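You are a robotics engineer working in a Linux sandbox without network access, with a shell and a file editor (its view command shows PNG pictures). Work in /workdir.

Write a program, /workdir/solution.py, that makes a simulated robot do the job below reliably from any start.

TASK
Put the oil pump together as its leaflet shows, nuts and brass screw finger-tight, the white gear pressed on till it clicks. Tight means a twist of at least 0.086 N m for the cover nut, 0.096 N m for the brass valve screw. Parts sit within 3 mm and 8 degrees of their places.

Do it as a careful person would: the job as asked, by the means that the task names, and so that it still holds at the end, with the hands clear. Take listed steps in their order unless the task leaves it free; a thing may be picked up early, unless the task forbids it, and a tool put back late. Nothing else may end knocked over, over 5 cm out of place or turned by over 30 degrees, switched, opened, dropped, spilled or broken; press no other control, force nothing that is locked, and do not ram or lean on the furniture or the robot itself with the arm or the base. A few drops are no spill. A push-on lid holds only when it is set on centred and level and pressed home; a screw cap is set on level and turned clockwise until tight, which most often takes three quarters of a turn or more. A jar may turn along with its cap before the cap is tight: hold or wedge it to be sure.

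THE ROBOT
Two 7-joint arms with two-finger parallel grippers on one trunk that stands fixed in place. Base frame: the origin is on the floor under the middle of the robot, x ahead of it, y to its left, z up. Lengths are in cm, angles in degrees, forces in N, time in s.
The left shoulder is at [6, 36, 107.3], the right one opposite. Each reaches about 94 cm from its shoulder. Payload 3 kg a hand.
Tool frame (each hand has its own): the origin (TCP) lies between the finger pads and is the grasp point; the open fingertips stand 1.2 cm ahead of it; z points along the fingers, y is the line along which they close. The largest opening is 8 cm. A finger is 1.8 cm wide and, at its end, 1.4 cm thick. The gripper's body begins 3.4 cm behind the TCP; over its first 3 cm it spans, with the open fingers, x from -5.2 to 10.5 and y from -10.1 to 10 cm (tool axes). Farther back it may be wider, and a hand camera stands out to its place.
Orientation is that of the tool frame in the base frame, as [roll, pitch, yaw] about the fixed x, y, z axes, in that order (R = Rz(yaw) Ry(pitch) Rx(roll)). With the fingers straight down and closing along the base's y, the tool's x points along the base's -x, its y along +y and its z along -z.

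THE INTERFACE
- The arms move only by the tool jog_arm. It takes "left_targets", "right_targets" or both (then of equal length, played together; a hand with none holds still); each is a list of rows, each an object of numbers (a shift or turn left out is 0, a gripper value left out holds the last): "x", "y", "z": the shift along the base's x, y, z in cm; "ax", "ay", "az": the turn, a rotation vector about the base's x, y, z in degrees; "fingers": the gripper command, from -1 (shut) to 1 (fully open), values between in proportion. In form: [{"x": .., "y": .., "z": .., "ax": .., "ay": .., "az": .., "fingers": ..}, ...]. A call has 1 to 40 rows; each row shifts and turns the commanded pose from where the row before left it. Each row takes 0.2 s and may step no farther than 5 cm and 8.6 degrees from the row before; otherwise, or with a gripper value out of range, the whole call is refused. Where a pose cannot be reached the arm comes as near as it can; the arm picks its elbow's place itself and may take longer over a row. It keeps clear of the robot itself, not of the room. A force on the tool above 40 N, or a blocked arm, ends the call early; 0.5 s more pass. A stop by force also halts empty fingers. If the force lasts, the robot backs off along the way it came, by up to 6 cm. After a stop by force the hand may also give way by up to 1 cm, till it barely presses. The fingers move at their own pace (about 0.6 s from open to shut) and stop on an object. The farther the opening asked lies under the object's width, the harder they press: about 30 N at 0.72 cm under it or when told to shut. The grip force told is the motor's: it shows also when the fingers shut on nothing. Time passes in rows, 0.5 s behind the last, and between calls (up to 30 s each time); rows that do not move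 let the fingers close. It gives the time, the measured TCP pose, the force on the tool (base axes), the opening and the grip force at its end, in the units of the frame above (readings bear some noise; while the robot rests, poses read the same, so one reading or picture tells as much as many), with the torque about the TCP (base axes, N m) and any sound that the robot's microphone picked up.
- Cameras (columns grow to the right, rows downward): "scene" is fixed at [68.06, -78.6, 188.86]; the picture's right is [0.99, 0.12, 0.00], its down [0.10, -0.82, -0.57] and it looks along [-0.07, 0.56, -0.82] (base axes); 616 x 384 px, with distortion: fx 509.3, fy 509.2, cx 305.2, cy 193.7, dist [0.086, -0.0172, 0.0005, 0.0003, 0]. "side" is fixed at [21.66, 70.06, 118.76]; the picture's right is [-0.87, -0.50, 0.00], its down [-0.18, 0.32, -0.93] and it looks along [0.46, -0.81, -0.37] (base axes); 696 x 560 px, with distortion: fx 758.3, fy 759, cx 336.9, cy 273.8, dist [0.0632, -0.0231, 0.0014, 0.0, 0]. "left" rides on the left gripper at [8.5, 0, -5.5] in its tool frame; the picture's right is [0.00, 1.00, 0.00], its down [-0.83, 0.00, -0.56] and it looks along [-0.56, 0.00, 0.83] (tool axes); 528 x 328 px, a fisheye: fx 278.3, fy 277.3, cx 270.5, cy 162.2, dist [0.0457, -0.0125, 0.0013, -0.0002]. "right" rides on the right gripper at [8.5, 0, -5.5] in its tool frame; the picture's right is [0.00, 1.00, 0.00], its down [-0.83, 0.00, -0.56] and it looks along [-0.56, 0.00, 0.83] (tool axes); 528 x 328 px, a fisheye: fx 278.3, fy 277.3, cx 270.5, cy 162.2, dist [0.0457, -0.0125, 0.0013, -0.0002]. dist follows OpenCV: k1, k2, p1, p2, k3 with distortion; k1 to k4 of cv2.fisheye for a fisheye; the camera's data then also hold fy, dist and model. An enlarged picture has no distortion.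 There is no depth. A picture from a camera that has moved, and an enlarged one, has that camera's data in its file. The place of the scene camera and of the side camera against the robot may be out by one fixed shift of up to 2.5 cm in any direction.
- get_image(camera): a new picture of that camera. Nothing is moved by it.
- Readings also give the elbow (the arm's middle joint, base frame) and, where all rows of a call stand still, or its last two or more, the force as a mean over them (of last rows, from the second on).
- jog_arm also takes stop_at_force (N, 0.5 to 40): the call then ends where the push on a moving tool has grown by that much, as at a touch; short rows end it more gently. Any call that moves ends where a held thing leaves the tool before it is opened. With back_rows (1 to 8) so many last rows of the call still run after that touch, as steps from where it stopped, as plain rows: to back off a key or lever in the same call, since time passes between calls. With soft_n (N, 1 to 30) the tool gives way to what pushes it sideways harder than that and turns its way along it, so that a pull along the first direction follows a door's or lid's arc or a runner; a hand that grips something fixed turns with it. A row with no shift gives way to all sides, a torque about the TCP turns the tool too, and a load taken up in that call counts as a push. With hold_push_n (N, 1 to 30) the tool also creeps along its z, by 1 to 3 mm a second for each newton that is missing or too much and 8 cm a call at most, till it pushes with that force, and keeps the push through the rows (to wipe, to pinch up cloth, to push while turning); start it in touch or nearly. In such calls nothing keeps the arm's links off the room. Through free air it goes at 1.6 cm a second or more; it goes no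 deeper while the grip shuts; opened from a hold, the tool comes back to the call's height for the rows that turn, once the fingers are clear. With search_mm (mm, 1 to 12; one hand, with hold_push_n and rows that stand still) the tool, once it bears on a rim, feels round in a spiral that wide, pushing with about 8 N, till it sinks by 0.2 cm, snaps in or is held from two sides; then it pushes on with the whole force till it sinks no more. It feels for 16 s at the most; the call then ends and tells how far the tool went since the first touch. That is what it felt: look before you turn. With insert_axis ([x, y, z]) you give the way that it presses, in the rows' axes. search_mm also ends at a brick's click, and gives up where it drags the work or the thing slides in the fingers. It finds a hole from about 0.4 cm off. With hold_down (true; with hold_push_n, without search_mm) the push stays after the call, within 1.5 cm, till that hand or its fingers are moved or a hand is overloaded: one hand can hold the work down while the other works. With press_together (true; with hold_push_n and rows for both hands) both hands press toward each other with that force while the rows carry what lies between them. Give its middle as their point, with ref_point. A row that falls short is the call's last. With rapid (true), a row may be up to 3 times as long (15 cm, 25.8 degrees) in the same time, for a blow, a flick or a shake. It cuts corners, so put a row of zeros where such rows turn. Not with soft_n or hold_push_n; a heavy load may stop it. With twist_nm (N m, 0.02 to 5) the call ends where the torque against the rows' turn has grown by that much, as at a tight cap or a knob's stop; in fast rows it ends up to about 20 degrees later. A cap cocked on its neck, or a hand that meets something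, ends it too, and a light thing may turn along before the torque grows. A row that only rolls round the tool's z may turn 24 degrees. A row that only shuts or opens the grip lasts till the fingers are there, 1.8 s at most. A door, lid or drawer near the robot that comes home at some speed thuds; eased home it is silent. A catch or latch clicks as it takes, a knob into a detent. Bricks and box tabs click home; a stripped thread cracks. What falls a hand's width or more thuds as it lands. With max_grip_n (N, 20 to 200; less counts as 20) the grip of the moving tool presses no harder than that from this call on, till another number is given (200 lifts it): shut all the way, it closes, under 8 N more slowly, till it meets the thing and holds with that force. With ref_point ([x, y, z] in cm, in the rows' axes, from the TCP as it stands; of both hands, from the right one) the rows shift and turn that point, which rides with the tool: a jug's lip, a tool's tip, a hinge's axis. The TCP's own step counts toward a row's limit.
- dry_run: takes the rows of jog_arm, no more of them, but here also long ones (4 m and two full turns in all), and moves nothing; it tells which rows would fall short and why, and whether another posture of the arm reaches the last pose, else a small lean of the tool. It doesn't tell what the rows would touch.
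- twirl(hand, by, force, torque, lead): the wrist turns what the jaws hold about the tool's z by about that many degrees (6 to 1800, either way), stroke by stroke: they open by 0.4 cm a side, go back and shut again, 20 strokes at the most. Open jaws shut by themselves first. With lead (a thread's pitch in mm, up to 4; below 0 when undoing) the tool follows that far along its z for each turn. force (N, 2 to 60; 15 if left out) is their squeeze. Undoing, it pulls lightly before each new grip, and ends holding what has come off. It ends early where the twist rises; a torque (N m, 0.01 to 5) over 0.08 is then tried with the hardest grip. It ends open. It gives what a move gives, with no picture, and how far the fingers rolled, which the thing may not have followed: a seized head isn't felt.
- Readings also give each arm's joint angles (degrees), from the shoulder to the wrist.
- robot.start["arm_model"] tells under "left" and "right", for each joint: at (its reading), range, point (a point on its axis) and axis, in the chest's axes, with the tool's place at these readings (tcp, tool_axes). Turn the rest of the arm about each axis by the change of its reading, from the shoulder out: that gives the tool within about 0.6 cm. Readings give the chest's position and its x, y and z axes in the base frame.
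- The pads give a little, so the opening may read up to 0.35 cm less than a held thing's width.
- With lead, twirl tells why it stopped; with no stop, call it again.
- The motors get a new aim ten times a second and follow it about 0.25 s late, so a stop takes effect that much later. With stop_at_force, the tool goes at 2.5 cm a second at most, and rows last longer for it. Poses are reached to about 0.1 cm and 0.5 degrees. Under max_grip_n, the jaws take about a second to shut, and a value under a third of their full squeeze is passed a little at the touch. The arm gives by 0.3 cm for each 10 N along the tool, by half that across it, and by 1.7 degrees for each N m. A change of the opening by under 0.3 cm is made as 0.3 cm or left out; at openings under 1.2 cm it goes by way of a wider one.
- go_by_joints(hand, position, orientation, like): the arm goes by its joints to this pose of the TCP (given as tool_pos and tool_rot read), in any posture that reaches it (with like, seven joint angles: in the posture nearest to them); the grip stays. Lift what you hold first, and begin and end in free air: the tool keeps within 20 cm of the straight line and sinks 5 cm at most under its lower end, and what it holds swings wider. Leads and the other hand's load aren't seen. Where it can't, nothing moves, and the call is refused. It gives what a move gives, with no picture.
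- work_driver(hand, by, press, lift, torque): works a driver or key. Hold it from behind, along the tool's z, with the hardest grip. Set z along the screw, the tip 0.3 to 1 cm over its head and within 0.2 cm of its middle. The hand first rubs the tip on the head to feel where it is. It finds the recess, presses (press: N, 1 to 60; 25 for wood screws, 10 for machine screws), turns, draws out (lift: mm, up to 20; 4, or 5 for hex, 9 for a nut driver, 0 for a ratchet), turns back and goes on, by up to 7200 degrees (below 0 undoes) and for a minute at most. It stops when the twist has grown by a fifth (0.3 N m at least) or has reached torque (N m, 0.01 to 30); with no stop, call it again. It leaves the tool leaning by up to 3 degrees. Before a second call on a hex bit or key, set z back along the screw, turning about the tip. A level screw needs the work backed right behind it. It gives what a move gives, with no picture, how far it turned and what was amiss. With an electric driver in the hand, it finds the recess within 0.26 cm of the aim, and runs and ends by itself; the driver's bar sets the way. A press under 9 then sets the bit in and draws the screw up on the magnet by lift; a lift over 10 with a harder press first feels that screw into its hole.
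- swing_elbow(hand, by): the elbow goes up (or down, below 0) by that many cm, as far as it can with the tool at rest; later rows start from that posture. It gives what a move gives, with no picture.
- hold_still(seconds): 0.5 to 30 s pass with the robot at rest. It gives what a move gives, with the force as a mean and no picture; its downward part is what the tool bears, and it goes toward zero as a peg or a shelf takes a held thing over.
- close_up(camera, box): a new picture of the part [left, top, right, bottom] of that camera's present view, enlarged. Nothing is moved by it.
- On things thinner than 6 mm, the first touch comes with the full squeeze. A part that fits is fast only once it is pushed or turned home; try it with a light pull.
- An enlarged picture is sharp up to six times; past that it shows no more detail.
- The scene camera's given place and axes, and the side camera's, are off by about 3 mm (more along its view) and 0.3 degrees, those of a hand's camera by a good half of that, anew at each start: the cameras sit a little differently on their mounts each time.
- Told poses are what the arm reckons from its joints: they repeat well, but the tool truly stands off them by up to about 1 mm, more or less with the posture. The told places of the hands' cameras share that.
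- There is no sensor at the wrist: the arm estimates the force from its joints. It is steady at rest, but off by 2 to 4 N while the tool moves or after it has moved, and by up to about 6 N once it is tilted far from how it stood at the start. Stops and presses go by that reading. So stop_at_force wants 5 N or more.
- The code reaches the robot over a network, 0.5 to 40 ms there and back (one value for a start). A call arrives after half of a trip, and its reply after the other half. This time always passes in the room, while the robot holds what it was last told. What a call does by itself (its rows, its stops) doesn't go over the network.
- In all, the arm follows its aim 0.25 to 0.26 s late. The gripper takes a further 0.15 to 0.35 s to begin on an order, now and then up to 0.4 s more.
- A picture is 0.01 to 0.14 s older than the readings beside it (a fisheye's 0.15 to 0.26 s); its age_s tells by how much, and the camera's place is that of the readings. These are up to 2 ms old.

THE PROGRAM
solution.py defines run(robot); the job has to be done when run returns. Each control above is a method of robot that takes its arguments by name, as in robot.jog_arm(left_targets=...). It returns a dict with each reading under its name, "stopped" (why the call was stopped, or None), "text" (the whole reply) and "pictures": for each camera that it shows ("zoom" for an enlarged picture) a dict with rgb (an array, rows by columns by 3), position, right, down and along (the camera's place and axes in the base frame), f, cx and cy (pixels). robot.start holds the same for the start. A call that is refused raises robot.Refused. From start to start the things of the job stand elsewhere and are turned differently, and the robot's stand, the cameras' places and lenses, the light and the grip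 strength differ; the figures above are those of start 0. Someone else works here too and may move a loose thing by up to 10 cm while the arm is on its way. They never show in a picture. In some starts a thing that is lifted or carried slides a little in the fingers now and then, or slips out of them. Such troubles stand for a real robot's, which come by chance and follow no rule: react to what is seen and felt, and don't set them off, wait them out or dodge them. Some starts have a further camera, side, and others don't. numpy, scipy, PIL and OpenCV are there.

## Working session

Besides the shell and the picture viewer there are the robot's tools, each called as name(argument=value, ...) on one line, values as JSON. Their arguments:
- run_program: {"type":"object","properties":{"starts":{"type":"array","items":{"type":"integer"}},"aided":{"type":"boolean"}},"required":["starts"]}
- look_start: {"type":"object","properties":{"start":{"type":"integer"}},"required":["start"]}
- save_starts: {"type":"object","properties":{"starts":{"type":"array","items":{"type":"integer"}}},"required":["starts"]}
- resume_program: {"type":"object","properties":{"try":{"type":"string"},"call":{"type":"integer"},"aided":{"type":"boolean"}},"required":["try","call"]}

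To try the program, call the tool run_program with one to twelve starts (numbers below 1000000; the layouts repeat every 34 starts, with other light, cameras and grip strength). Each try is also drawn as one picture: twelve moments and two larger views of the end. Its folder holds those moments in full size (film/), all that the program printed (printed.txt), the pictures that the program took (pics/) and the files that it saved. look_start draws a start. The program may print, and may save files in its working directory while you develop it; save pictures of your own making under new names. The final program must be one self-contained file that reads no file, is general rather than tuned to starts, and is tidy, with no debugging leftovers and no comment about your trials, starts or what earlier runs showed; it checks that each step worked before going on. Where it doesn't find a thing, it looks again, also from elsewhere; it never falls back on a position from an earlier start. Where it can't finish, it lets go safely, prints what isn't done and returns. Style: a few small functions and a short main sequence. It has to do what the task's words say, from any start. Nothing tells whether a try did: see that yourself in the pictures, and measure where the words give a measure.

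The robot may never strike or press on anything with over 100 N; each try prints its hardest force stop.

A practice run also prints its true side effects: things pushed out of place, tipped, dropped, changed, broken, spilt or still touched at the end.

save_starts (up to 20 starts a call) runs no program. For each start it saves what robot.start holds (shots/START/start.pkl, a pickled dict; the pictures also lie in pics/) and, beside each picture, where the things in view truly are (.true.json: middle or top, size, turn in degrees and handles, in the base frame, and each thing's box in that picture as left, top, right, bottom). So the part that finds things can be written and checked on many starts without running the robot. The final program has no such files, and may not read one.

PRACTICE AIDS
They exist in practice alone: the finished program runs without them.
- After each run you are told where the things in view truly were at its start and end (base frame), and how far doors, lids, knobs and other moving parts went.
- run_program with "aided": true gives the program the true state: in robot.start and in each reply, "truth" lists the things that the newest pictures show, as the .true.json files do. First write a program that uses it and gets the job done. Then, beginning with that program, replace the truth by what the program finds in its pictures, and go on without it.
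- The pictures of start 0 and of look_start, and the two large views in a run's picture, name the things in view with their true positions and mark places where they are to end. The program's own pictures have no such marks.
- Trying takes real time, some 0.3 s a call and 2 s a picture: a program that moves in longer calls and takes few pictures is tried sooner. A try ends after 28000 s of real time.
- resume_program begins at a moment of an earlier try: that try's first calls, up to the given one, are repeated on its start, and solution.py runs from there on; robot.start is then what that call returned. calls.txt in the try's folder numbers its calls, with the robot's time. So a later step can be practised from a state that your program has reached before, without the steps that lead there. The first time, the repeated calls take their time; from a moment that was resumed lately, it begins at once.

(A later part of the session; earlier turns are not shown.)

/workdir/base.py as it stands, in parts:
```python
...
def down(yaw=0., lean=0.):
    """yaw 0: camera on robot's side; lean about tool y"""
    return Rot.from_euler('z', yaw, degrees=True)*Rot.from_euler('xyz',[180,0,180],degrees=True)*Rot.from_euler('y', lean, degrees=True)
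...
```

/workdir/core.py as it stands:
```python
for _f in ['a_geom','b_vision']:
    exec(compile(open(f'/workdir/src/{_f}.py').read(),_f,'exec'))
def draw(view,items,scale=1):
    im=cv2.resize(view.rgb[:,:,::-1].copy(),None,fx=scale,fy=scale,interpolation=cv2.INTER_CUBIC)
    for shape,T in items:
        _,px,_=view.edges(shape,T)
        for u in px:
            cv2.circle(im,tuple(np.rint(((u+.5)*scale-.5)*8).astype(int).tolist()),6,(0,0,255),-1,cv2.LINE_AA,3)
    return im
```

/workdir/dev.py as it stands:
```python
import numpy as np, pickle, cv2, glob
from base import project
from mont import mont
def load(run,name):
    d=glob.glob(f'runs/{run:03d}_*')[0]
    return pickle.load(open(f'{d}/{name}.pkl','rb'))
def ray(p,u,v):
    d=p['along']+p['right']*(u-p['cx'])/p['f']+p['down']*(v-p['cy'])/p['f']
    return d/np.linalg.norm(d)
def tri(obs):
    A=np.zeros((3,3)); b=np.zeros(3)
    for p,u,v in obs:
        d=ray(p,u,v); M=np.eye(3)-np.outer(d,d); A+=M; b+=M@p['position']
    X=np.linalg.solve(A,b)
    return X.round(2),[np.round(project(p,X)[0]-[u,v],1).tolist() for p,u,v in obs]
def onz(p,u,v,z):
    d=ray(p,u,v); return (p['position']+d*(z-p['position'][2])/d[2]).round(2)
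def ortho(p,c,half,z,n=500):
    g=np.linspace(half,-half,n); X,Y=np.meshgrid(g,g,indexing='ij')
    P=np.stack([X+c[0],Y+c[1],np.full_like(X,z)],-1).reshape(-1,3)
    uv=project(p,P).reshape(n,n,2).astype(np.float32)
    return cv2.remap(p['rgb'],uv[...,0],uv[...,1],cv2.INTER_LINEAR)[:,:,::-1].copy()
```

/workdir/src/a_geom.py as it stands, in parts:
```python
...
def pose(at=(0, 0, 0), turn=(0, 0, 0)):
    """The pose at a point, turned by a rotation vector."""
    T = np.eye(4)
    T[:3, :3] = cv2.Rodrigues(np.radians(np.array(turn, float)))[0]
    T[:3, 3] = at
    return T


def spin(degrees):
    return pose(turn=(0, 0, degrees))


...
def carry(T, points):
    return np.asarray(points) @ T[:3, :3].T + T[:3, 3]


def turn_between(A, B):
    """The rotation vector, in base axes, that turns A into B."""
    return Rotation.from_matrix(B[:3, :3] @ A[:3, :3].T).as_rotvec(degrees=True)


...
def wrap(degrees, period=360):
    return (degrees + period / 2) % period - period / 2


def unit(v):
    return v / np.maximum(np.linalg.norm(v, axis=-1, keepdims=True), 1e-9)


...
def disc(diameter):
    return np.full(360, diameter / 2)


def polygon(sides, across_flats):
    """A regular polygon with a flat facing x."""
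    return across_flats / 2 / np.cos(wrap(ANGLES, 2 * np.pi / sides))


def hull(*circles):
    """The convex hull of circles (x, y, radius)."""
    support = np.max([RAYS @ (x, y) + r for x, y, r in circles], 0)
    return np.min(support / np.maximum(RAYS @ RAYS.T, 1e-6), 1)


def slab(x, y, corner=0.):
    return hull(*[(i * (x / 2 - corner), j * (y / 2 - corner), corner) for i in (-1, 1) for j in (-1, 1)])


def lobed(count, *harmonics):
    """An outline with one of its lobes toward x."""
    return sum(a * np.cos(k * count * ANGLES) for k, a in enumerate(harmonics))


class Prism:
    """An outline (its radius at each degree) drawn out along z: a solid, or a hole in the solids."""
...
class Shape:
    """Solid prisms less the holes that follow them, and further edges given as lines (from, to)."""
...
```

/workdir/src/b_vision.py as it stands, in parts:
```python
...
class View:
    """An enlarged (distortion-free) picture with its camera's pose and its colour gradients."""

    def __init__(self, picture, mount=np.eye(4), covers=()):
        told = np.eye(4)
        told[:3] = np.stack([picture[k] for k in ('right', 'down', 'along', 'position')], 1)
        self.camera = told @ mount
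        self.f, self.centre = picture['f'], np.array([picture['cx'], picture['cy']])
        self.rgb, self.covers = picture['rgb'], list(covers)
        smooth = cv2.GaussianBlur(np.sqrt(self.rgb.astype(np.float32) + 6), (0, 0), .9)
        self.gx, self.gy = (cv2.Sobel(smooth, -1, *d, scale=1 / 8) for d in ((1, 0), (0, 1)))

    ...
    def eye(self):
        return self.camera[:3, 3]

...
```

```bash
cd /workdir; python3 -c "
import json,glob
for f in sorted(glob.glob('shots/0/pics/*.true.json'))[:2]:
    print(f); d=json.load(open(f)); 
    print(json.dumps(d)[:3500])
"; cat runs/006_start0/printed.txt | tail -30; cat starts.txt | head -50; cat ba.py; cat fit1.py
```

```text
shots/0/pics/000_left.true.json
{"time_s": 0.0, "things": [{"name": "outer rotor", "centre": [62.7, -18.0, 75.9], "size": [4.2, 4.2, 1.4], "yaw": -109.0, "tilt": 0, "foot_top_z": [75.2, 76.6], "box": [4, 61, 33, 96]}, {"name": "inner rotor", "centre": [74.9, 28.8, 74.7], "size": [2.8, 2.8, 1.4], "yaw": -81.0, "tilt": 0, "foot_top_z": [74.0, 75.4], "box": [322, 129, 342, 151]}, {"name": "pump shaft", "centre": [77.0, 21.5, 78.3], "size": [1.2, 1.2, 6.2], "yaw": -90.0, "tilt": 0, "foot_top_z": [75.2, 81.4], "box": [276, 156, 286, 185]}, {"name": "pump cover", "centre": [74.5, -23.8, 76.0], "size": [5.5, 9.3, 1.7], "yaw": 123.0, "tilt": 0, "foot_top_z": [75.2, 76.9], "box": [3, 122, 42, 165]}, {"name": "relief plunger", "centre": [76.7, 6.2, 76.1], "size": [1.2, 1.2, 1.8], "yaw": -119.0, "tilt": 0, "foot_top_z": [75.2, 77.0], "box": [166, 149, 178, 162]}, {"name": "blue relief spring", "centre": [77.8, 14.0, 76.1], "size": [1.2, 1.2, 1.9], "yaw": 37.0, "tilt": 0, "foot_top_z": [75.2, 77.1], "box": [220, 156, 232, 170]}, {"name": "cover nut", "centre": [66.6, -9.0, 75.7], "size": [1.7, 1.7, 1.1], "yaw":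 40.0, "tilt": 0, "foot_top_z": [75.2, 76.3], "box": [60, 88, 73, 103]}, {"name": "cover nut", "centre": [83.7, -35.7, 74.8], "size": [1.7, 1.7, 1.1], "yaw": 64.0, "tilt": 102, "foot_top_z": [73.8, 75.7], "box": [4, 178, 12, 185]}, {"name": "white drive gear", "centre": [63.2, -32.1, 75.9], "size": [5.0, 5.0, 1.4], "yaw": -116.0, "tilt": 0, "foot_top_z": [75.2, 76.6], "box": [-37, 75, -12, 110]}, {"name": "brass valve screw", "centre": [65.6, 12.1, 76.1], "size": [2.2, 1.9, 1.9], "yaw": -55.0, "tilt": 0, "foot_top_z": [75.2, 77.1], "box": [192, 68, 213, 90]}, {"name": "oil pump body", "centre": [75.7, -5.0, 78.2], "size": [14.6, 11.2, 6.1], "yaw": -90.0, "tilt": 0, "foot_top_z": [75.2, 81.3], "box": [56, 111, 155, 196]}, {"name": "oil pump leaflet", "centre": [93.1, -5.0, 87.3], "size": [42.0, 19.3, 26.5], "yaw": -90.0, "tilt": 0, "foot_top_z": [74.0, 100.5], "box": [-4, 178, 252, 350]}]}
shots/0/pics/000_right.true.json
{"time_s": 0.0, "things": [{"name": "outer rotor", "centre": [62.7, -18.0, 75.9], "size": [4.2, 4.2, 1.4], "yaw": -109.0, "tilt": 0, "foot_top_z": [75.2, 76.6], "box": [286, 118, 314, 147]}, {"name": "inner rotor", "centre": [74.9, 28.8, 74.7], "size": [2.8, 2.8, 1.4], "yaw": -81.0, "tilt": 0, "foot_top_z": [74.0, 75.4], "box": [497, 179, 510, 192]}, {"name": "pump shaft", "centre": [77.0, 21.5, 78.3], "size": [1.2, 1.2, 6.2], "yaw": -90.0, "tilt": 0, "foot_top_z": [75.2, 81.4], "box": [478, 196, 496, 219]}, {"name": "pump cover", "centre": [74.5, -23.8, 76.0], "size": [5.5, 9.3, 1.7], "yaw": 123.0, "tilt": 0, "foot_top_z": [75.2, 76.9], "box": [243, 174, 279, 212]}, {"name": "relief plunger", "centre": [76.7, 6.2, 76.1], "size": [1.2, 1.2, 1.8], "yaw": -119.0, "tilt": 0, "foot_top_z": [75.2, 77.0], "box": [417, 196, 426, 207]}, {"name": "blue relief spring",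 "centre": [77.8, 14.0, 76.1], "size": [1.2, 1.2, 1.9], "yaw": 37.0, "tilt": 0, "foot_top_z": [75.2, 77.1], "box": [447, 198, 457, 209]}, {"name": "cover nut", "centre": [66.6, -9.0, 75.7], "size": [1.7, 1.7, 1.1], "yaw": 40.0, "tilt": 0, "foot_top_z": [75.2, 76.3], "box": [349, 149, 360, 161]}, {"name": "cover nut", "centre": [83.7, -35.7, 74.8], "size": [1.7, 1.7, 1.1], "yaw": 64.0, "tilt": 102, "foot_top_z": [73.8, 75.7], "box": [198, 223, 208, 230]}, {"name": "white drive gear", "centre": [63.2, -32.1, 75.9], "size": [5.0, 5.0, 1.4], "yaw": -116.0, "tilt": 0, "foot_top_z": [75.2, 76.6], "box": [187, 120, 222, 152]}, {"name": "brass valve screw", "centre": [65.6, 12.1, 76.1], "size": [2.2, 1.9, 1.9], "yaw": -55.0, "tilt": 0, "foot_top_z": [75.2, 77.1], "box": [461, 146, 474, 160]}, {"name": "oil pump body", "centre": [75.7, -5.0, 78.2], "size": [14.6, 11.2, 6.1], "yaw": -90.0, "tilt": 0, "foot_top_z": [75.2, 81.3], "box": [324, 172, 413, 238]}, {"name": "oil pump leaflet", "centre": [93.1, -5.0, 87.3], "size": [42.0, 19.3, 26.5], "yaw": -90.0, "tilt": 0, "foot_top_z": [74.0, 100.5], "box": [247, 216, 462, 353]}]}
g 3 [ 63.2 -31.6  83.6] None [-5.200e-01  1.381e+01 -1.000e-02] [ 0.01 -0.01  0.  ]
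g 4 [ 57.1 -32.1  83.2] None [ 5.57 14.3   0.4 ] [0. 0. 0.]
g 5 [ 63.2 -38.2  83.2] None [-0.52 20.39  0.4 ] [0. 0. 0.]
n 0 [68.5 -9.  84.1] None [-5.86 -8.8  -0.48] [0. 0. 0.]
n 1 [66.1 -9.  83.4] None [-3.43 -8.8   0.19] [0. 0. 0.]
n 2 [66.6 -8.5 83.4] None [-0.04  0.01  0.03] [ 0.    0.   -0.01]
n 3 [60.5 -9.  83. ] None [6.02 0.45 0.45] [-0.01 -0.04  0.05]
n 4 [63.6 -3.7 83. ] None [ 2.96 -4.71  0.45] [-0.01  0.   -0.01]
lb 0 [73.5 -4.8 89.7] None [-8.34 11.38  5.83] [0.   0.   0.01]
lb 1 [74.2 -6.3 89.7] None [-8.97 12.92  5.83] [0. 0. 0.]
lb 2 [75.7 -7.  89.7] None [-10.51  13.55   5.83] [0. 0. 0.]
lb 3 [74.2 -3.3 89.7] None [-8.96  9.84  5.83] [0.01 0.   0.  ]
lb 4 [75.7 -2.6 89.7] None [-10.51   9.21   5.83] [0. 0. 0.]
lb 5 [69.4 -4.8 87.8] None [-4.22 11.38  7.71] [0. 0. 0.]
bs 0 [65.8 12.1 83.8] None [0.12 0.23 0.08] [-0.04  0.05  0.03]
bs 1 [65.4 11.7 83.8] None [-0.1  -0.23 -0.07] [ 0.03  0.03 -0.05]
bs 2 [65.4 12.5 83.8] stopped in row 11 (right hand): the force on the tool passed its limit at 53 N (the readings are from after the stop) (hand on the other arm); the commanded pose is now the measured one [1.08 0.07 0.21] [0.04 0.05 0.  ]
bs 3 [59.5 12.1 83.4] stopped in row 4 (left hand): the force on the tool passed its limit at 50 N (the readings are from after the stop) (hand on the other arm); the commanded pose is now the measured one [4.66 1.18 0.76] [ 0.02 -0.07  0.02]
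bs 4 [63.5 17.8 83.4] None [-0.02 -0.03 -0.02] [-0.01  0.    0.  ]
pl 0 [75.1  6.2 85.5] None [0.   0.02 0.05] [ 0.   -0.03  0.02]
pl 1 [75.9  7.6 85.5] None [ 0.01 -0.06 -0.03] [0.01 0.   0.01]
pl 2 [70.6  6.2 83.4] None [ 0.    0.   -0.08] [-0.01 -0.04 -0.04]
sp 0 [76.2 14.  85.5] None [-0.01 -0.03  0.03] [ 0.01 -0.04  0.02]
sp 1 [77.  15.4 85.5] None [-0.01  0.05  0.07] [ 0.01 -0.01  0.01]
sp 2 [71.7 14.  83.4] None [-0.07 -0.02 -0.1 ] [-0.01 -0.02 -0.11]
ir 0 [74.9 28.8 84.2] None [-0.01 -0.02  0.01] [0.   0.   0.01]
ir 1 [74.1 30.2 84.1] None [ 0.11 -0.05 -0.02] [0.01 0.04 0.  ]
ir 2 [75.7 30.2 84.1] None [-0.02  0.11 -0.05] [0.01 0.   0.03]
ir 3 [68.8 28.8 82. ] None [0.04 0.04 0.  ] [-0.01 -0.04  0.  ]
ir 4 [72.8 34.5 82. ] None [-0.06  0.04  0.03] [-0.01 -0.02 -0.02]
== start 0 ['scene', 'right', 'left', 'side'] [64.5, 20.12, 102.27] [52.16, -22.02, 106.03] [0.0, 0.01, 107.29]
   blue relief spring   [77.8, 14.0, 76.1] [1.2, 1.2, 1.9] 37.0 0 [75.2, 77.1]
   brass valve screw    [65.6, 12.1, 76.1] [2.2, 1.9, 1.9] -55.0 0 [75.2, 77.1]
   cover nut            [66.6, -9.0, 75.7] [1.7, 1.7, 1.1] 40.0 0 [75.2, 76.3]
   cover nut            [83.7, -35.7, 74.8] [1.7, 1.7, 1.1] 64.0 102 [73.8, 75.7]
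   inner rotor          [74.9, 28.8, 74.7] [2.8, 2.8, 1.4] -81.0 0 [74.0, 75.4]
   oil pump body        [75.7, -5.0, 78.2] [14.6, 11.2, 6.1] -90.0 0 [75.2, 81.3]
   oil pump leaflet     [93.1, -5.0, 87.3] [42.0, 19.3, 26.5] -90.0 0 [74.0, 100.5]
   outer rotor          [62.7, -18.0, 75.9] [4.2, 4.2, 1.4] -109.0 0 [75.2, 76.6]
   pump cover           [74.5, -23.8, 76.0] [5.5, 9.3, 1.7] 123.0 0 [75.2, 76.9]
   pump shaft           [77.0, 21.5, 78.3] [1.2, 1.2, 6.2] -90.0 0 [75.2, 81.4]
   relief plunger       [76.7, 6.2, 76.1] [1.2, 1.2, 1.8] -119.0 0 [75.2, 77.0]
   white drive gear     [63.2, -32.1, 75.9] [5.0, 5.0, 1.4] -116.0 0 [75.2, 76.6]
== start 1 ['scene', 'right', 'left', 'side'] [53.02, 17.08, 101.13] [55.81, -39.48, 107.39] [0.01, 0.0, 107.31]
   blue inlet camshaft  [70.2, -66.5, 77.4] [14.4, 5.1, 5.1] -90.0 0 [74.9, 80.0]
   blue relief spring   [77.9, 27.1, 74.9] [1.2, 1.2, 1.9] -164.0 0 [74.0, 75.9]
   brass valve screw    [65.0, -6.0, 76.1] [2.2, 1.9, 1.9] 30.0 0 [75.2, 77.1]
   bucket tappet        [48.7, -62.5, 75.1] [2.6, 2.6, 2.2] -90.0 0 [74.0, 76.2]
   bucket tappet        [54.5, -62.5, 75.1] [2.6, 2.6, 2.2] -90.0 0 [74.0, 76.2]
   camshaft rest        [66.0, -67.3, 75.5] [13.2, 13.2, 3.1] -90.0 0 [74.0, 77.1]
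   cover nut            [66.4, -29.2, 75.7] [1.7, 1.7, 1.1] 39.0 0 [75.2, 76.3]
   cover nut            [72.5, -30.2, 75.7] [1.7, 1.7, 1.1] -128.0 0 [75.2, 76.3]
   inner rotor          [69.6, 14.5, 75.9] [2.8, 2.8, 1.4] -49.0 0 [75.2, 76.6]
   oil pump body        [75.7, -5.0, 78.2] [14.6, 11.2, 6.1] -90.0 0 [75.2, 81.3]
   outer rotor          [65.5, -16.4, 75.9] [4.2, 4.2, 1.4] -44.0 0 [75.2, 76.6]
   pump cover           [74.9, -21.1, 76.0] [5.5, 9.3, 1.7] -88.0 0 [75.2, 76.9]
   pump shaft           [77.0, 21.5, 78.3] [1.2, 1.2, 6.2] -90.0 0 [75.2, 81.4]
   red exhaust camshaft [61.8, -66.5, 77.4] [14.4, 5.1, 5.1] -90.0 0 [74.9, 80.0]
   relief plunger       [67.2, -0.8, 76.1] [1.2, 1.2, 1.8] -55.0 0 [75.2, 77.0]
   white drive gear     [68.7, -38.3, 75.3] [5.0, 5.0, 1.4] 45.0 15 [73.7, 76.9]
== start 2 ['scene', 'right', 'left', 'side'] [33.54, 67.71, 100.17] [57.88, -21.65, 109.78] [-0.0, 0.0, 107.3]
   blue relief spring   [68.2, 21.7, 76.1] [1.2, 1.2, 1.9] 107.0 0 [75.2, 77.1]
   brass valve screw    [91.8, 31.6, 74.9] [2.2, 1.9, 1.9] -22.0 0 [74.0, 75.9]
   cover nut            [76.3, -33.2, 74.5] [1.7, 1.7, 1.1] -123.0 0 [74.0, 75.1]
   cover nut            [78.7, -23.9, 75.7] [1.7, 1.7, 1.1] -67.0 0 [75.2, 76.3]
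   inner rotor          [69.4, 9.7, 75.9] [2.8, 2.8, 1.4] 161.0 0 [75.2, 76.6]
   outer rotor          [75.5, 19.5, 75.9] [4.2, 4.2, 1.4] -176.0 0 [75.2, 76.6]
   pump cover           [75.5, -15.0, 76.0] [5.5, 9.3, 1.7] -143.0 0 [75.2, 76.9]
   pump shaft           [82.0, 31.5, 78.3] [1.2, 1.2, 6.2] -90.0 0 [75.2, 81.4]
   relief plunger       [84.1, 22.2, 76.1] [1.2, 1.2, 1.8] -174.0 0 [75.2, 77.0]
   white drive gear     [68.9, -3.9, 75.9] [5.0, 5.0, 1.4] -107.0 0 [75.2, 76.6]
== start 3 ['scene', 'right', 'left', 'side'] [58.13, 17.13, 100.88] [53.98, -33.67, 100.34] [-0.0, 0.0, 107.29]
   blue relief spring   [66.1, 9.7, 76.1] [1.2, 1.2, 1.9] -38.0 0 [75.2, 77.1]
   brass valve screw    [71.4, 9.6, 76.1] [2.2, 1.9, 1.9] -59.0 0 [75.2, 77.1]
   bucket tappet        [48.7, -67.5, 75.1] [2.6, 2.6, 2.2] -90.0 0 [74.0, 76.2]
   bucket tappet        [54.5, -67.5, 75.1] [2.6, 2.6, 2.2] -90.0 0 [74.0, 76.2]
   cover nut            [63.2, -43.6, 74.5] [1.7, 1.7, 1.1] 53.0 0 [74.0, 75.1]
   cover nut            [81.2, -42.4, 74.5] [1.7, 1.7, 1.1] -121.0 0 [74.0, 75.1]
   inner rotor          [71.5, 15.2, 75.9] [2.8, 2.8, 1.4] 47.0 0 [75.2, 76.6]
   oil pump body        [75.7, -10.0, 78.2] [14.6, 11.2, 6.1] -90.0 0 [75.2, 81.3]
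from core import *
from dev import load,mont
from scipy.spatial import cKDTree
def ba(objs, iters=(.12,.08,.05,.03,.02,.01,.005,0,0), mounts=None, vprior=(.04,.06), dprior=.1, verbose=True):
    """objs: list of dict(make, dims(dict), free(list), T, pics[(hand,pic)], slack)"""
    mounts=mounts or {}
    for o in objs:
        o.setdefault('free',list(o['dims'])); o['d0']=dict(o['dims']); o['T0']=o['T'].copy()
        o['views']=[View(p) for h,p in o['pics']]; o['told']=[v.camera.copy() for v in o['views']]
        o['err']=[np.zeros(6) for _ in o['pics']]
        for h,p in o['pics']: mounts.setdefault(h,np.zeros(6))
    n=0; mi={}
    for h in mounts: mi[h]=n; n+=6
    for o in objs:
        o['i']=n; n+=6+len(o['free'])+6*len(o['pics'])
    for blur in iters:
        rows=[]; pri=np.zeros(n); cur=np.zeros(n)
        for h in mounts: pri[mi[h]:mi[h]+6]=[.2,.2,.3,.2,.2,.2]; cur[mi[h]:mi[h]+6]=mounts[h]
        for o in objs:
            sh=o['make'](**o['dims']); T=o['T']; i=o['i']; nd=len(o['free'])
            pri[i:i+6]=o.get('slack',[1,1,.05,.05,.05,20]); cur[i:i+6]=np.r_[T[:3,3]-o['T0'][:3,3],turn_between(o['T0'],T)]
            pri[i+6:i+6+nd]=dprior; cur[i+6:i+6+nd]=[o['dims'][k]-o['d0'][k] for k in o['free']]
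            eps=.008
            per=[]
            for k in o['free']:
                d=dict(o['dims']); d[k]+=eps; s=o['make'](**d); per.append(s)
            for j,(v,(h,_)) in enumerate(zip(o['views'],o['pics'])):
                e=o['err'][j]; m=mounts[h]
                v.camera=o['told'][j]@pose(m[:3],m[3:])@pose(e[:3],e[3:])
                P,px,nr=v.edges(sh,T)
                if len(P)<5: continue
                w=max(blur*v.scale(T[:3,3]),.9)
                def col(M): return ((v.pixels(P+.01*M)-px)*nr).sum(1)*100
                J=np.zeros((len(P),n))
                for a in range(3):
                    ax=np.eye(3)[a]
                    J[:,i+a]=col(np.tile(ax,(len(P),1))); J[:,i+3+a]=col(np.radians(np.cross(ax,P-T[:3,3])))
                    ax=v.camera[:3,a]
                    c1=-col(np.tile(ax,(len(P),1))); c2=-col(np.radians(np.cross(ax,P-v.eye)))
                    for b in (mi[h],i+6+nd+6*j): J[:,b+a]=c1; J[:,b+3+a]=c2
                eye=carry(inv(T),v.eye); Pl=carry(inv(T),P)
                for a,s in enumerate(per):
                    E=np.concatenate([s.rims]+[l for p in s.prisms for l in p.flanks(eye,s.spacing)])
                    _,ix=cKDTree(E[:,:3]).query(Pl)
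                    D=E[ix,:3]-Pl; D-=E[ix,3:]*(D*E[ix,3:]).sum(1,keepdims=True)
                    D[np.linalg.norm(D,axis=1)>2.5*eps]=0
                    J[:,i+6+a]=col(D@T[:3,:3].T/eps)
                b=i+6+nd+6*j; pri[b:b+6]=[vprior[0]]*3+[vprior[1]]*3; cur[b:b+6]=e
                rows.append((J,w,*v.crossings(px,nr,3*w)))
        pri[pri==0]=1
        step=np.zeros(n)
        for _ in range(8):
            A=np.diag(1/pri**2); b=-cur/pri**2
            for J,w,of,st in rows:
                aim,sure=pulls(of,st,J@step,w); W=J.T*sure/(4*w*w); A=A+W@J; b=b+W@aim
            step=np.linalg.solve(A,b)
        sd=np.sqrt(np.diag(np.linalg.inv(A)))
        for h in mounts: mounts[h]=mounts[h]+step[mi[h]:mi[h]+6]
        for o in objs:
            i=o['i']; nd=len(o['free']); T=o['T']
            o['T']=pose(T[:3,3]+step[i:i+3],step[i+3:i+6])@pose(-T[:3,3])@T
            for a,k in enumerate(o['free']): o['dims'][k]+=step[i+6+a]
            o['sd']=dict(zip(o['free'],sd[i+6:i+6+nd]))
            for j in range(len(o['pics'])): o['err'][j]=o['err'][j]+step[i+6+nd+6*j:i+12+nd+6*j]
    for o in objs:
        sh=o['make'](**o['dims']); o['shape']=sh
        for j,(v,(h,_)) in enumerate(zip(o['views'],o['pics'])):
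            e=o['err'][j]; m=mounts[h]; v.camera=o['told'][j]@pose(m[:3],m[3:])@pose(e[:3],e[3:])
        if verbose:
            print(o['name'],o['T'][:3,3].round(2),round(heading(o['T']),1),round(tilt(o['T']),1),'agree',[round(agreement(sh,o['T'],[v]),2) for v in o['views']])
            print('    ',', '.join('%s=%.3f'%(k,o['dims'][k])+('(%.0f)'%(o['sd'][k]*1000) if k in o['sd'] else '') for k in o['dims']))
            print('     err',np.abs(np.array(o['err'])).max(0).round(3))
    for h in mounts: print(h,mounts[h].round(3),sd[mi[h]:mi[h]+6].round(3))
    return mounts
def show(objs,out,cols=4,scale=1):
    mont([draw(v,[(o['shape'],o['T'])],scale) for o in objs for v in o['views']],cols,out)
from ba import *
def body(R,ex,r,sx,zt,zm,bv,pd,zp,pb,hd,sd,zs,vy,vd,vb,vz,vbv,px,py,pc,pz,vo):
    fl=hull((0,0,R),(sx,-ex,r),(-sx,-ex,r))
    return Shape(Prism(fl,zm,zt,(0,bv),(0,ex)),Prism(fl,zm-1.2,zm,(0,0),(0,ex)),
       Prism(disc(pd),zp,zt,(0,pb),(0,ex),True),Prism(disc(hd),zp-1,zp,(0,.04),hole=True),
       Prism(disc(sd),zt,zs,(0,0),(sx,0)),Prism(disc(sd),zt,zs,(0,0),(-sx,0)),
       Prism(disc(vd),1.,vz,(0,vo),(0,vy)),Prism(disc(vb),1.,vz,(0,vbv),(0,vy),True),
       Prism(slab(px,py,.8),0,pz,(0,.05),(0,pc)))
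B=dict(R=2.79,ex=.255,r=.99,sx=3.6,zt=3.75,zm=2.3,bv=.055,pd=4.27,zp=2.35,pb=.055,hd=.82,sd=.76,zs=5.9,vy=-5.0,vd=2.41,vb=1.28,vz=5.6,vbv=.105,px=11.2,py=14.6,pc=-.78,pz=.9,vo=.08)
def OR(d,h,bv,a0,a1,a2,a3,a4,bi): return Shape(Prism(disc(d),0,h,(bv,bv)),Prism(lobed(5,a0,a1,a2,a3,a4),0,h,(bi,bi),hole=True))
def IR(h,bv,a0,a1,a2,a3,a4,s,bi): return Shape(Prism(lobed(4,a0,a1,a2,a3,a4),0,h,(bv,bv)),Prism(polygon(4,s),0,h,(bi,bi),hole=True),spacing=.07)
def teeth(root,tip,w0,w1): return np.interp(np.abs(wrap(np.arange(360),15)),[w1*10,w0*10],[tip,root])
def G(root,tip,w0,w1,h,hd,hh,bv,b,bi): return Shape(Prism(teeth(root,tip,w0,w1),0,h),Prism(disc(hd),h,hh,(0,bv)),Prism(disc(b),0,hh,(bi,bi),hole=True))
def N(fd,fh,fb,af,h,bv,b,bi): return Shape(Prism(disc(fd),0,fh,(fb,fb)),Prism(polygon(6,af),fh,h,(0,bv)),Prism(disc(b),0,h,(bi,bi),hole=True),spacing=.05)
def BS(td,z0,fd,z1,fb,af,h,bv): return Shape(Prism(disc(td),0,z0),Prism(disc(fd),z0,z1,(fb,fb)),Prism(polygon(6,af),z1,h,(0,bv)),spacing=.05)
def PL(d,h,bv,b0): return Shape(Prism(disc(d),0,h,(b0,bv)),spacing=.04)
def SP(d,h,b): return Shape(Prism(disc(d),0,h),Prism(disc(b),0,h,hole=True),spacing=.04)
def CV(R,r,sx,h,bv,bd,bh,bb,b,bi,hd,hb):
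    return Shape(Prism(hull((0,0,R),(sx,0,r),(-sx,0,r)),0,h,(bv,bv)),Prism(disc(bd),h,bh,(0,bb)),Prism(disc(b),0,bh,(0,bi),hole=True),*[Prism(disc(hd),0,h,(0,hb),(s*sx,0),True) for s in(1,-1)])
def SH(pd,z1,s,z2,d,z3,td,h,bv,b2,b3): return Shape(Prism(disc(pd),1.0,z1),Prism(polygon(4,s),z1,z2),Prism(disc(d),z2,z3,(b2,b3)),Prism(disc(td),z3,h,(0,bv)),spacing=.05)
def HO(d,h,b,bv): return Shape(Prism(disc(d),0,h,(0,bv)),Prism(disc(b),0,h,hole=True),Prism(disc(.8),0,1.5),Prism(disc(1.2),2.9,4.9))
def O(name,make,dims,at,yaw,run,h,names,fix=(),**k):
    return dict(name=name,make=make,dims=dims,T=pose(at,(0,0,yaw)),pics=[(h,load(run,n)) for n in names],free=[d for d in dims if d not in fix],**k)
objs=[O('body',body,B,[75.7,-4.2,75.2],0,4,'left',['body_0','body_2','body_3','body_4','body_5','pocket_1','valve_0'],('px','py')),
 O('ir',IR,dict(h=1.4,bv=.03,a0=1.15,a1=.25,a2=0,a3=0,a4=0,s=.87,bi=.03),[74.9,28.8,74],-81,4,'left',['ir_0','ir_1','ir_2']),
 O('bs',BS,dict(td=1.2,z0=.6,fd=1.95,z1=.85,fb=.04,af=1.9,h=1.9,bv=.07),[65.6,12.1,75.2],-55-30,4,'left',['bs_0','bs_1','bs_2']),
 O('pl',PL,dict(d=1.2,h=1.8,bv=.1,b0=.1),[76.7,6.2,75.2],0,4,'left',['pl_1','pl_2']),
 O('sp',SP,dict(d=1.2,h=1.9,b=.9),[77.8,14,75.2],0,4,'left',['sp_1','sp_2']),
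 O('ho',HO,dict(d=2.6,h=1,b=1.05,bv=.03),[77,21.5,75.2],0,4,'left',['sh_0','sh_1','sh_2','sh_3','shb_0','shb_1']),
 O('or',OR,dict(d=4.2,h=1.4,bv=.04,a0=1.55,a1=.22,a2=0,a3=0,a4=0,bi=.04),[62.7,-18,75.2],-109,4,'right',['or0_0','or0_1','or0_2']),
 O('g',G,dict(root=2.15,tip=2.5,w0=.45,w1=.15,h=1.,hd=2.3,hh=1.4,bv=.04,b=1.05,bi=.04),[63.2,-32.1,75.2],-116,4,'right',['g0_0','g0_1','g0_2']),
 O('n',N,dict(fd=1.7,fh=.2,fb=.04,af=1.3,h=1.1,bv=.06,b=.85,bi=.06),[66.6,-9,75.2],40-30,4,'right',['n0_0','n0_1','n0_2']),
 O('cv',CV,dict(R=2.75,r=1.,sx=3.6,h=.9,bv=.05,bd=2.3,bh=1.7,bb=.04,b=1.25,bi=.04,hd=.88,hb=.04),[74.5,-23.8,75.2],33,5,'right',['cv_%d'%i for i in range(5)]),
 O('sh',SH,dict(pd=.78,z1=1.5,s=.82,z2=2.9,d=1.2,z3=4.9,td=1.0,h=6.2,bv=.1,b2=.04,b3=.04),[77.2,21.55,75.2],0,4,'left',['sh_1','sh_2','sh_3','shb_0','shb_1','sht_0','sht_1','sht_2'],slack=[1,1,.05,5,5,5]),
]
objs[-1]['T']=pose([77,21.5,75.2],(-1.5,5,0))
if __name__=='__main__':
    m=ba(objs[:1],iters=(.15,.1,.05,.03,.02,.01,0,0),dprior=.05,mounts={'left':np.array([.1,-.04,-.2,0,0,0])})
    m['right']=np.array([0.,0,0,0,0,0])
    m=ba(objs,iters=(.2,.15,.1,.08,.06,.05,.04,.03,.02,.015,.01,0,0,0),dprior=.03,mounts=m,vprior=(.04,.04))
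    show(objs[1:5],'v/a.png'); show(objs[6:10],'v/b.png'); show([objs[5],objs[10]],'v/c.png')
```

View /workdir/start0/pics/000_scene.png

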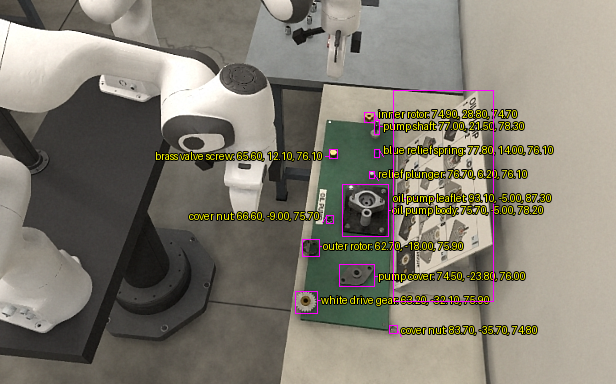

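```bash
cd /workdir; python3 - <<'E'
import json,glob,pickle,numpy as np
for s in range(34):
    th={}
    for f in glob.glob(f'shots/{s}/pics/*.true.json'):
        for t in json.load(open(f))['things']:
            th[(t['name'],tuple(t['centre']))]=t
    ab={'outer rotor':'OR','inner rotor':'IR','pump shaft':'SH','pump cover':'CV','relief plunger':'PL','blue relief spring':'SP','cover nut':'N','white drive gear':'G','brass valve screw':'BS','oil pump body':'B'}
    out=[]
    for k in ['B','OR','IR','CV','N','G','PL','SP','BS']:
        for t in th.values():
            if ab.get(t['name'])==k: out.append('%s(%.0f,%.0f%s%s)'%(k,*t['centre'][:2],'' if t['foot_top_z'][0]>75 else ',T','' if not t['tilt'] else ',t%d'%t['tilt']))
    print(s,' '.join(out))
st=pickle.load(open('shots/0/start.pkl','rb'))
print(st.keys()); print(st['arm_model']); print(st['text'])
E
```

```text
0 B(76,-5) OR(63,-18) IR(75,29,T) CV(74,-24) N(67,-9) N(84,-36,T,t102) G(63,-32) PL(77,6) SP(78,14) BS(66,12)
1 B(76,-5) OR(66,-16) IR(70,14) CV(75,-21) N(66,-29) N(72,-30) G(69,-38,T,t15) PL(67,-1) SP(78,27,T) BS(65,-6)
2 OR(76,20) IR(69,10) CV(76,-15) N(79,-24) N(76,-33,T) G(69,-4) PL(84,22) SP(68,22) BS(92,32,T)
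3 B(76,-10) OR(87,18,T) IR(72,15) CV(74,-23) N(63,-44,T) N(81,-42,T) G(71,-34) PL(62,-8,T) SP(66,10) BS(71,10)
4 B(71,-10) OR(66,5) IR(59,12) CV(70,-31) N(68,-23) N(62,-38) G(60,-9) PL(67,20) SP(78,15,T) BS(73,22,T)
5 B(71,-15) OR(65,5) IR(74,4) CV(66,-31) N(84,-44,T) N(58,-42) G(67,-43) PL(57,-6,T) SP(69,12) BS(62,-10)
6 B(71,-5) OR(68,14) IR(59,12) CV(68,-23) N(69,-44,T) N(73,-33) G(67,-31) PL(70,6) SP(65,20) BS(60,-6)
7 OR(76,8) IR(89,17,T,t90) CV(72,-31) N(71,-50,T) N(84,-25) G(79,-40) PL(82,22,T) SP(80,1) BS(75,-3)
8 B(76,-5) OR(63,20) IR(71,28,T) CV(65,-18) N(68,-42,T) N(66,-30) G(76,-23) PL(68,4) SP(72,8) BS(81,20)
9 B(71,-5) OR(58,17) IR(64,28,T) CV(66,-22) N(65,-42,T) N(56,-8,T) G(72,-32) PL(62,1) SP(75,6) BS(64,8)
10 B(81,-10) OR(77,10) IR(84,6) CV(68,-18) N(77,-30) N(92,-38,T) G(70,-27) PL(78,17) SP(77,2) BS(69,3)
11 B(76,-5) OR(65,-9) IR(72,23) CV(70,-20) N(61,-23,T) N(77,-25) G(78,-32) PL(77,17) SP(74,9) BS(84,22,T)
12 B(71,-10) OR(76,24,T) IR(73,0) CV(70,-26) N(59,-29) N(61,-19) G(69,-35) PL(59,10) SP(60,-13) BS(65,2)
13 OR(73,4) IR(80,6) CV(81,-27) N(80,-36) N(72,-21) G(73,-44,T) PL(86,2) SP(74,9) BS(83,2)
14 B(71,-5) OR(79,20,T,t19) IR(70,12) CV(72,-23) N(62,-17) N(74,-31) G(62,-38,T,t18) PL(74,30,T) SP(79,27,T) BS(64,17)
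15 B(81,5) OR(75,24) IR(83,25) CV(69,4) N(70,-6) N(83,-12) G(76,-14) PL(76,18) SP(78,-8) BS(87,38,T)
16 B(71,-5) OR(71,15) IR(62,14) CV(71,-19) N(65,7) N(70,-42,T) G(61,-25) PL(77,29,T) SP(58,20) BS(82,22,T)
17 B(76,-10) OR(65,24,T) IR(65,-3) CV(72,-33) N(67,-8) N(85,-40,T) G(65,-14) PL(72,4) SP(69,1) BS(73,11)
18 OR(80,20,T) IR(89,13,T) CV(71,-49,T,t12) N(79,-29) N(66,-7,T) G(84,-43) PL(76,20,T) SP(76,2) BS(72,9)
19 B(76,-5) OR(87,21,T) IR(72,22) CV(76,-39,T,t11) N(77,-27) N(68,-15) G(74,-20) PL(71,29,T) SP(69,6) BS(64,1)
20 B(76,-5) OR(70,11) IR(78,10) CV(74,-19) N(73,-42,T) N(68,-26) G(63,-19) PL(75,30,T) SP(70,5) BS(78,16)
21 B(76,-10) OR(64,-8) IR(75,-23) CV(64,-31) N(71,-38) N(79,-36) G(73,-29) PL(84,21,T) SP(72,16) BS(79,9)
22 B(76,-5) OR(85,22,T) IR(69,13) CV(73,-30) N(73,-18) N(86,-31,T) G(66,-18) PL(76,13) SP(67,18) BS(72,21)
23 B(71,-10) OR(80,16,T) IR(56,-5,T,t90) CV(65,-32) N(72,-24) N(75,-34) G(62,-44,T) PL(63,22,T) SP(56,7,T) BS(68,1)
24 B(66,-5) OR(61,11) IR(56,-4) CV(63,-18) N(68,-28) N(51,-16,T) G(56,-38,T,t14) PL(73,27,T,t90) SP(56,17) BS(70,8)
25 B(66,-10) OR(56,19) IR(63,8) CV(58,-27) N(69,4) N(56,-13) G(64,-44,T) PL(57,11) SP(63,4) BS(75,23,T)
26 B(76,-5) OR(71,17) IR(65,5) CV(74,-26) N(63,-26) N(67,-42,T) G(64,-13) PL(76,8) SP(68,24) BS(72,8)
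27 B(76,-10) OR(66,-15) IR(77,5) CV(73,-44,T) N(78,1) N(90,-37,T) G(73,-33) PL(68,15) SP(72,15) BS(73,-25)
28 B(81,-10) OR(80,5) IR(80,11) CV(82,-27) N(72,-10) N(82,-37) G(73,-39) PL(73,6) SP(71,2) BS(70,-3)
29 B(81,-10) OR(67,19,T,t30) IR(74,10) CV(82,-39) N(72,-18) N(68,-6) G(71,-28) PL(77,4) SP(80,-24) BS(76,-22)
30 B(81,0) OR(75,25) IR(82,17) CV(69,-2) N(76,-16) N(66,-15,T,t96) G(70,-24) PL(81,22) SP(79,11) BS(86,36,T)
31 B(71,-5) OR(64,28,T) IR(62,-13) CV(70,-24) N(70,-33) N(56,-1,T,t101) G(61,-24) PL(57,4,T) SP(70,17) BS(66,9)
32 B(81,5) OR(82,-8) IR(66,6,T,t45) CV(69,-22) N(76,-10) N(71,-3) G(80,-22) PL(66,28,T) SP(76,31) BS(71,38,T)
33 B(71,-5) OR(67,16) IR(73,9) CV(59,-19) N(70,-42,T) N(74,-26) G(68,-25) PL(66,29,T) SP(67,10) BS(74,29,T)
dict_keys(['stopped', 'text', 't', 'left_tool_pos', 'left_tool_rot', 'left_wrist_force', 'left_torque', 'left_gripper_width', 'left_gripper_force', 'left_joint angles', 'left_elbow', 'right_tool_pos', 'right_tool_rot', 'right_wrist_force', 'right_torque', 'right_gripper_width', 'right_gripper_force', 'right_joint angles', 'right_elbow', 'chest position', 'chest axes', 'pictures', 'arm_model'])
{'left': {'at': [10.31, 12.58, 5.21, 109.52, -1.4, 58.01, 16.01], 'range': [[-164.0, 164.0], [-99.0, 99.0], [-164.0, 164.0], [6.0, 174.0], [-164.0, 164.0], [-33.0, 179.0], [-209.0, 119.0]], 'point': [[6.0, 36.0, 0.0], [6.0, 36.0, 0.0], [12.77, 34.77, 30.84], [20.53, 32.6, 29.05], [56.06, 22.54, 15.67], [56.06, 22.54, 15.67], [64.51, 20.11, 4.96]], 'axis': [[0.0, 0.0, -1.0], [0.1789, 0.9839, 0.0], [-0.2143, 0.039, -0.976], [0.2654, 0.9639, -0.0198], [-0.8144, 0.2351, 0.5305], [0.278, 0.9606, 0.001], [0.0006, -0.0012, 1.0]], 'slides': [False, False, False, False, False, False, False], 'tcp': [64.5, 20.12, -5.04], 'tool_axes': [[-1.0, 0.0023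, 0.0006], [0.0023, 1.0, 0.0012], [-0.0006, 0.0012, -1.0]]}, 'right': {'at': [11.68, -10.47, 5.0, 132.13, 1.03, 58.26, 16.07], 'range': [[-164.0, 164.0], [-99.0, 99.0], [-164.0, 164.0], [6.0, 174.0], [-164.0, 164.0], [-33.0, 179.0], [-209.0, 119.0]], 'point': [[6.0, -36.0, 0.0], [6.0, -36.0, 0.0], [0.38, -37.16, 31.07], [8.15, -34.82, 32.57], [43.67, -24.45, 19.41], [43.67, -24.45, 19.41], [52.14, -22.02, 8.72]], 'axis': [[0.0, 0.0, 1.0], [-0.2025, 0.9793, 0.0], [-0.178, -0.0368, 0.9833], [-0.2855, 0.9582, -0.0158], [0.8178, 0.235, -0.5254], [-0.2765, 0.961, -0.0005], [0.0009, -0.0002, -1.0]], 'slides': [False, False, False, False, False, False, False], 'tcp': [52.15, -22.03, -1.28], 'tool_axes': [[-1.0, 0.0003, -0.0009], [0.0003, 1.0, -0.0002], [0.0009, -0.0002, -1.0]]}}
t: 0.0
left_tool_pos: [64.5, 20.12, 102.27]
left_tool_rot: [179.9, 0.0, 179.9]
left_wrist_force: [0.0, 0.0, 0.0]
left_torque: [0.0, 0.0, 0.0]
left_gripper_width: 8.0
left_gripper_force: 0.1
left_joint angles: [10.3, 12.6, 5.2, 109.5, -1.4, 58.0, 16.0]
left_elbow: [20.51, 32.59, 136.4]
right_tool_pos: [52.16, -22.02, 106.03]
right_tool_rot: [-180.0, 0.1, -180.0]
right_wrist_force: [0.0, 0.0, 0.0]
right_torque: [0.0, 0.0, 0.0]
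right_gripper_width: 8.0
right_gripper_force: 0.0
right_joint angles: [11.7, -10.5, 5.0, 132.1, 1.0, 58.3, 16.1]
right_elbow: [8.08, -34.81, 139.89]
chest position: [0.0, 0.01, 107.29]
chest axes: [[1.0, 0.0, 0.0], [0.0, 1.0, 0.0], [0.0, 0.0, 1.0]]
```

```bash
cd /workdir; cat > src/c_parts.py <<'E'


# ---------------------------------------------------------------- the pump's parts (origin: the middle of the foot)

TABLE, MAT = 74., 75.2
POCKET, VALVE, STUDS = (0, .256), (0, -5.), ((-3.6, 0), (3.6, 0))
FLOOR, FLANGE, STUD_TOP, TOWER = 2.6, 4.02, 6.1, 5.85
FLANGE_OUTLINE = hull((0, 0, 2.8), *[(x, -POCKET[1], 1) for x, _ in STUDS])
TEETH = np.interp(np.abs(wrap(np.arange(360), 15)), (2.3, 5.8), (2.5, 2.15))

BODY = Shape(Prism(FLANGE_OUTLINE, 2.55, FLANGE, (0, .06), POCKET), Prism(FLANGE_OUTLINE, 1.2, 2.55, at=POCKET),
             Prism(disc(4.29), FLOOR, FLANGE, (0, .05), POCKET, hole=True), Prism(disc(.8), 1.3, FLOOR, hole=True),
             *[Prism(disc(.76), FLANGE, STUD_TOP, at=stud) for stud in STUDS],
             Prism(disc(2.4), 1.2, TOWER, (0, .06), VALVE), Prism(disc(1.28), 1.3, TOWER, (0, .1), VALVE, hole=True),
             Prism(slab(11.2, 14.6, .8), 0, 1.2, (0, .05), (0, -.8)))
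OUTER = Shape(Prism(disc(4.2), 0, 1.4, (.04, .04)), Prism(lobed(5, 1.52, .217, -.007), 0, 1.4, (.04, .04), hole=True))
INNER = Shape(Prism(lobed(4, 1.2, .218), 0, 1.4, (.04, .04)), Prism(polygon(4, .89), 0, 1.4, (.04, .04), hole=True),
              spacing=.07)
SHAFT = Shape(Prism(disc(.77), 0, 1.52), Prism(polygon(4, .75), 1.52, 2.93), Prism(disc(1.19), 2.93, 4.85, (.08, .08)),
              Prism(disc(1), 4.85, 6.25, (0, .1)), spacing=.05)
HOLDER = Shape(Prism(disc(2.6), 0, 1, (0, .03)), Prism(disc(1.04), 0, 1, hole=True))
COVER = Shape(Prism(hull((0, 0, 2.7), *[(x, y, 1) for x, y in STUDS]), 0, .9, (.06, .06)),
              Prism(disc(2.4), .9, 1.7, (0, .05)), Prism(disc(1.29), 0, 1.7, (0, .05), hole=True),
              *[Prism(disc(.88), 0, .9, (0, .06), stud, hole=True) for stud in STUDS])
NUT = Shape(Prism(disc(1.7), 0, .235, (.04, .04)), Prism(polygon(6, 1.3), .235, 1.13, (0, .06)),
            Prism(disc(.86), 0, 1.13, (.06, .06), hole=True), spacing=.05)
GEAR = Shape(Prism(TEETH, 0, .85), Prism(disc(2.3), .85, 1.38, (0, .04)),
             Prism(disc(1.06), 0, 1.38, (.04, .04), hole=True))
PLUNGER = Shape(Prism(disc(1.2), 0, 1.8, (.1, .1)), spacing=.04)
SPRING = Shape(Prism(disc(1.2), 0, 1.9), Prism(disc(.93), 0, 1.9, hole=True), spacing=.04)
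SCREW = Shape(Prism(disc(1.25), 0, .69), Prism(disc(2.08), .69, .83, (.04, .04)),
              Prism(polygon(6, 1.9), .83, 1.85, (0, .087)), spacing=.05)
E
cat > src/d_motion.py <<'E'


# ---------------------------------------------------------------- the hands

DOWN = pose(turn=(0, 180, 0))
CAMERA = np.array([[0, -.827, -.5622, 8.5], [1, 0, 0, 0], [0, -.5622, .827, -5.52], [0, 0, 0, 1]])
ROW = ('x', 'y', 'z', 'ax', 'ay', 'az')


def tool_at(point, yaw, lean=0):
    """The tool pointing down. At yaw 0 its camera is on the robot's side; lean tips the fingers away from it."""
    return pose(point) @ spin(yaw) @ DOWN @ pose(turn=(0, -lean, 0))


class Hand:
    def __init__(self, robot, side):
        self.robot, self.side, self.mount = robot, side, CAMERA
        self.take(robot.start)
        self.aim = self.pose

    def take(self, reply):
        read = lambda name: np.array(reply[f'{self.side}_{name}'], float)
        self.pose = pose(read('tool_pos'), Rotation.from_euler('xyz', read('tool_rot'), True).as_rotvec(True))
        self.force, self.torque, self.width = read('wrist_force'), read('torque'), read('gripper_width')
        self.joints, self.stopped, self.reply = read('joint angles'), reply['stopped'], reply

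    def jog(self, rows, **options):
        self.take(self.robot.jog_arm(**{self.side + '_targets': rows}, **options))

    def rest(self, seconds=.5):
        self.take(self.robot.hold_still(seconds=seconds))

    def move(self, *path, step=4.5, opening=None, **options):
        rows = []
        for T in path:
            change = np.r_[T[:3, 3] - self.aim[:3, 3], turn_between(self.aim, T)]
            count = int(max(np.linalg.norm(change[:3]) / step, np.linalg.norm(change[3:]) / 8)) + 1
            rows += [dict(zip(ROW, (change / count).tolist()))] * count
            self.aim = T
        if opening is not None:
            rows[0] = dict(rows[0], fingers=opening / 4 - 1)
        for first in range(0, len(rows), 40):
            self.jog(rows[first:first + 40], **options)
            if self.stopped:
                self.aim = self.pose
                return False
        return True

    def shift(self, *by, **options):
        return self.move(pose(by) @ self.aim, **options)

    def fingers(self, opening, **options):
        self.jog([{'fingers': opening / 4 - 1}], **options)

    def look(self, point, radius, covers=()):
        """An enlarged picture of what lies within the radius of the point."""
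        camera = self.pose @ self.mount
        p = carry(inv(camera), point)
        lens = self.robot.start['pictures'][self.side]
        off = np.arctan2(np.hypot(*p[:2]), p[2])
        middle = (lens['cx'], lens['cy']) + lens['f'] * off * (1 + lens['dist'][0] * off ** 2) * unit(p[:2])
        half = max(lens['f'] * radius / np.linalg.norm(p), 44)
        size = np.array(lens['rgb'].shape[1::-1])
        box = np.r_[(middle - half).clip(0, size - 30), (middle + half).clip(30, size)].astype(int).tolist()
        return View(self.robot.close_up(camera=self.side, box=box)['pictures']['zoom'], camera, covers)
E
python3 - <<'E'
import re
s=open('/workdir/src/b_vision.py').read()
s=s.replace('''    def __init__(self, picture, mount=np.eye(4), covers=()):
        told = np.eye(4)
        told[:3] = np.stack([picture[k] for k in ('right', 'down', 'along', 'position')], 1)
        self.camera = told @ mount
''','''    def __init__(self, picture, camera, covers=()):
        self.camera = camera
''')
open('/workdir/src/b_vision.py','w').write(s)
E
cat runs/006_start0/calls.txt | head -8
python3 - <<'E'
import pickle
p=pickle.load(open('/workdir/runs/006_start0/rb_0.pkl','rb')); print({k:v for k,v in p.items() if k not in('rgb','truth')})
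st=pickle.load(open('/workdir/shots/0/start.pkl','rb')); print({k:v for k,v in st['pictures']['left'].items() if k!='rgb'})
E
```

```text
1 1.8 s jog_arm
2 4.6 s jog_arm
3 5.7 s hold_still
4 6.7 s hold_still
5 7.8 s hold_still
6 9.2 s jog_arm
7 10.0 s jog_arm
8 10.7 s jog_arm
{'position': array([65.08, -4.77, 95.25]), 'right': array([ 0.002 ,  1.    , -0.0015]), 'down': array([ 0.8303, -0.0009,  0.5572]), 'along': array([ 0.5572, -0.0023, -0.8303]), 'f': 783.1, 'cx': 265.4, 'cy': 264.5, 'age_s': 0.229}
{'position': array([ 56.04,  20.15, 107.79]), 'right': array([4.3e-03, 1.0e+00, 6.0e-04]), 'down': array([ 0.8273, -0.0039,  0.5618]), 'along': array([ 0.5618, -0.0019, -0.8273]), 'f': 278.3, 'cx': 270.5, 'cy': 162.2, 'fy': 277.3, 'dist': array([ 0.0457, -0.0125,  0.0013, -0.0002]), 'model': 'fisheye', 'age_s': 0.179}
```

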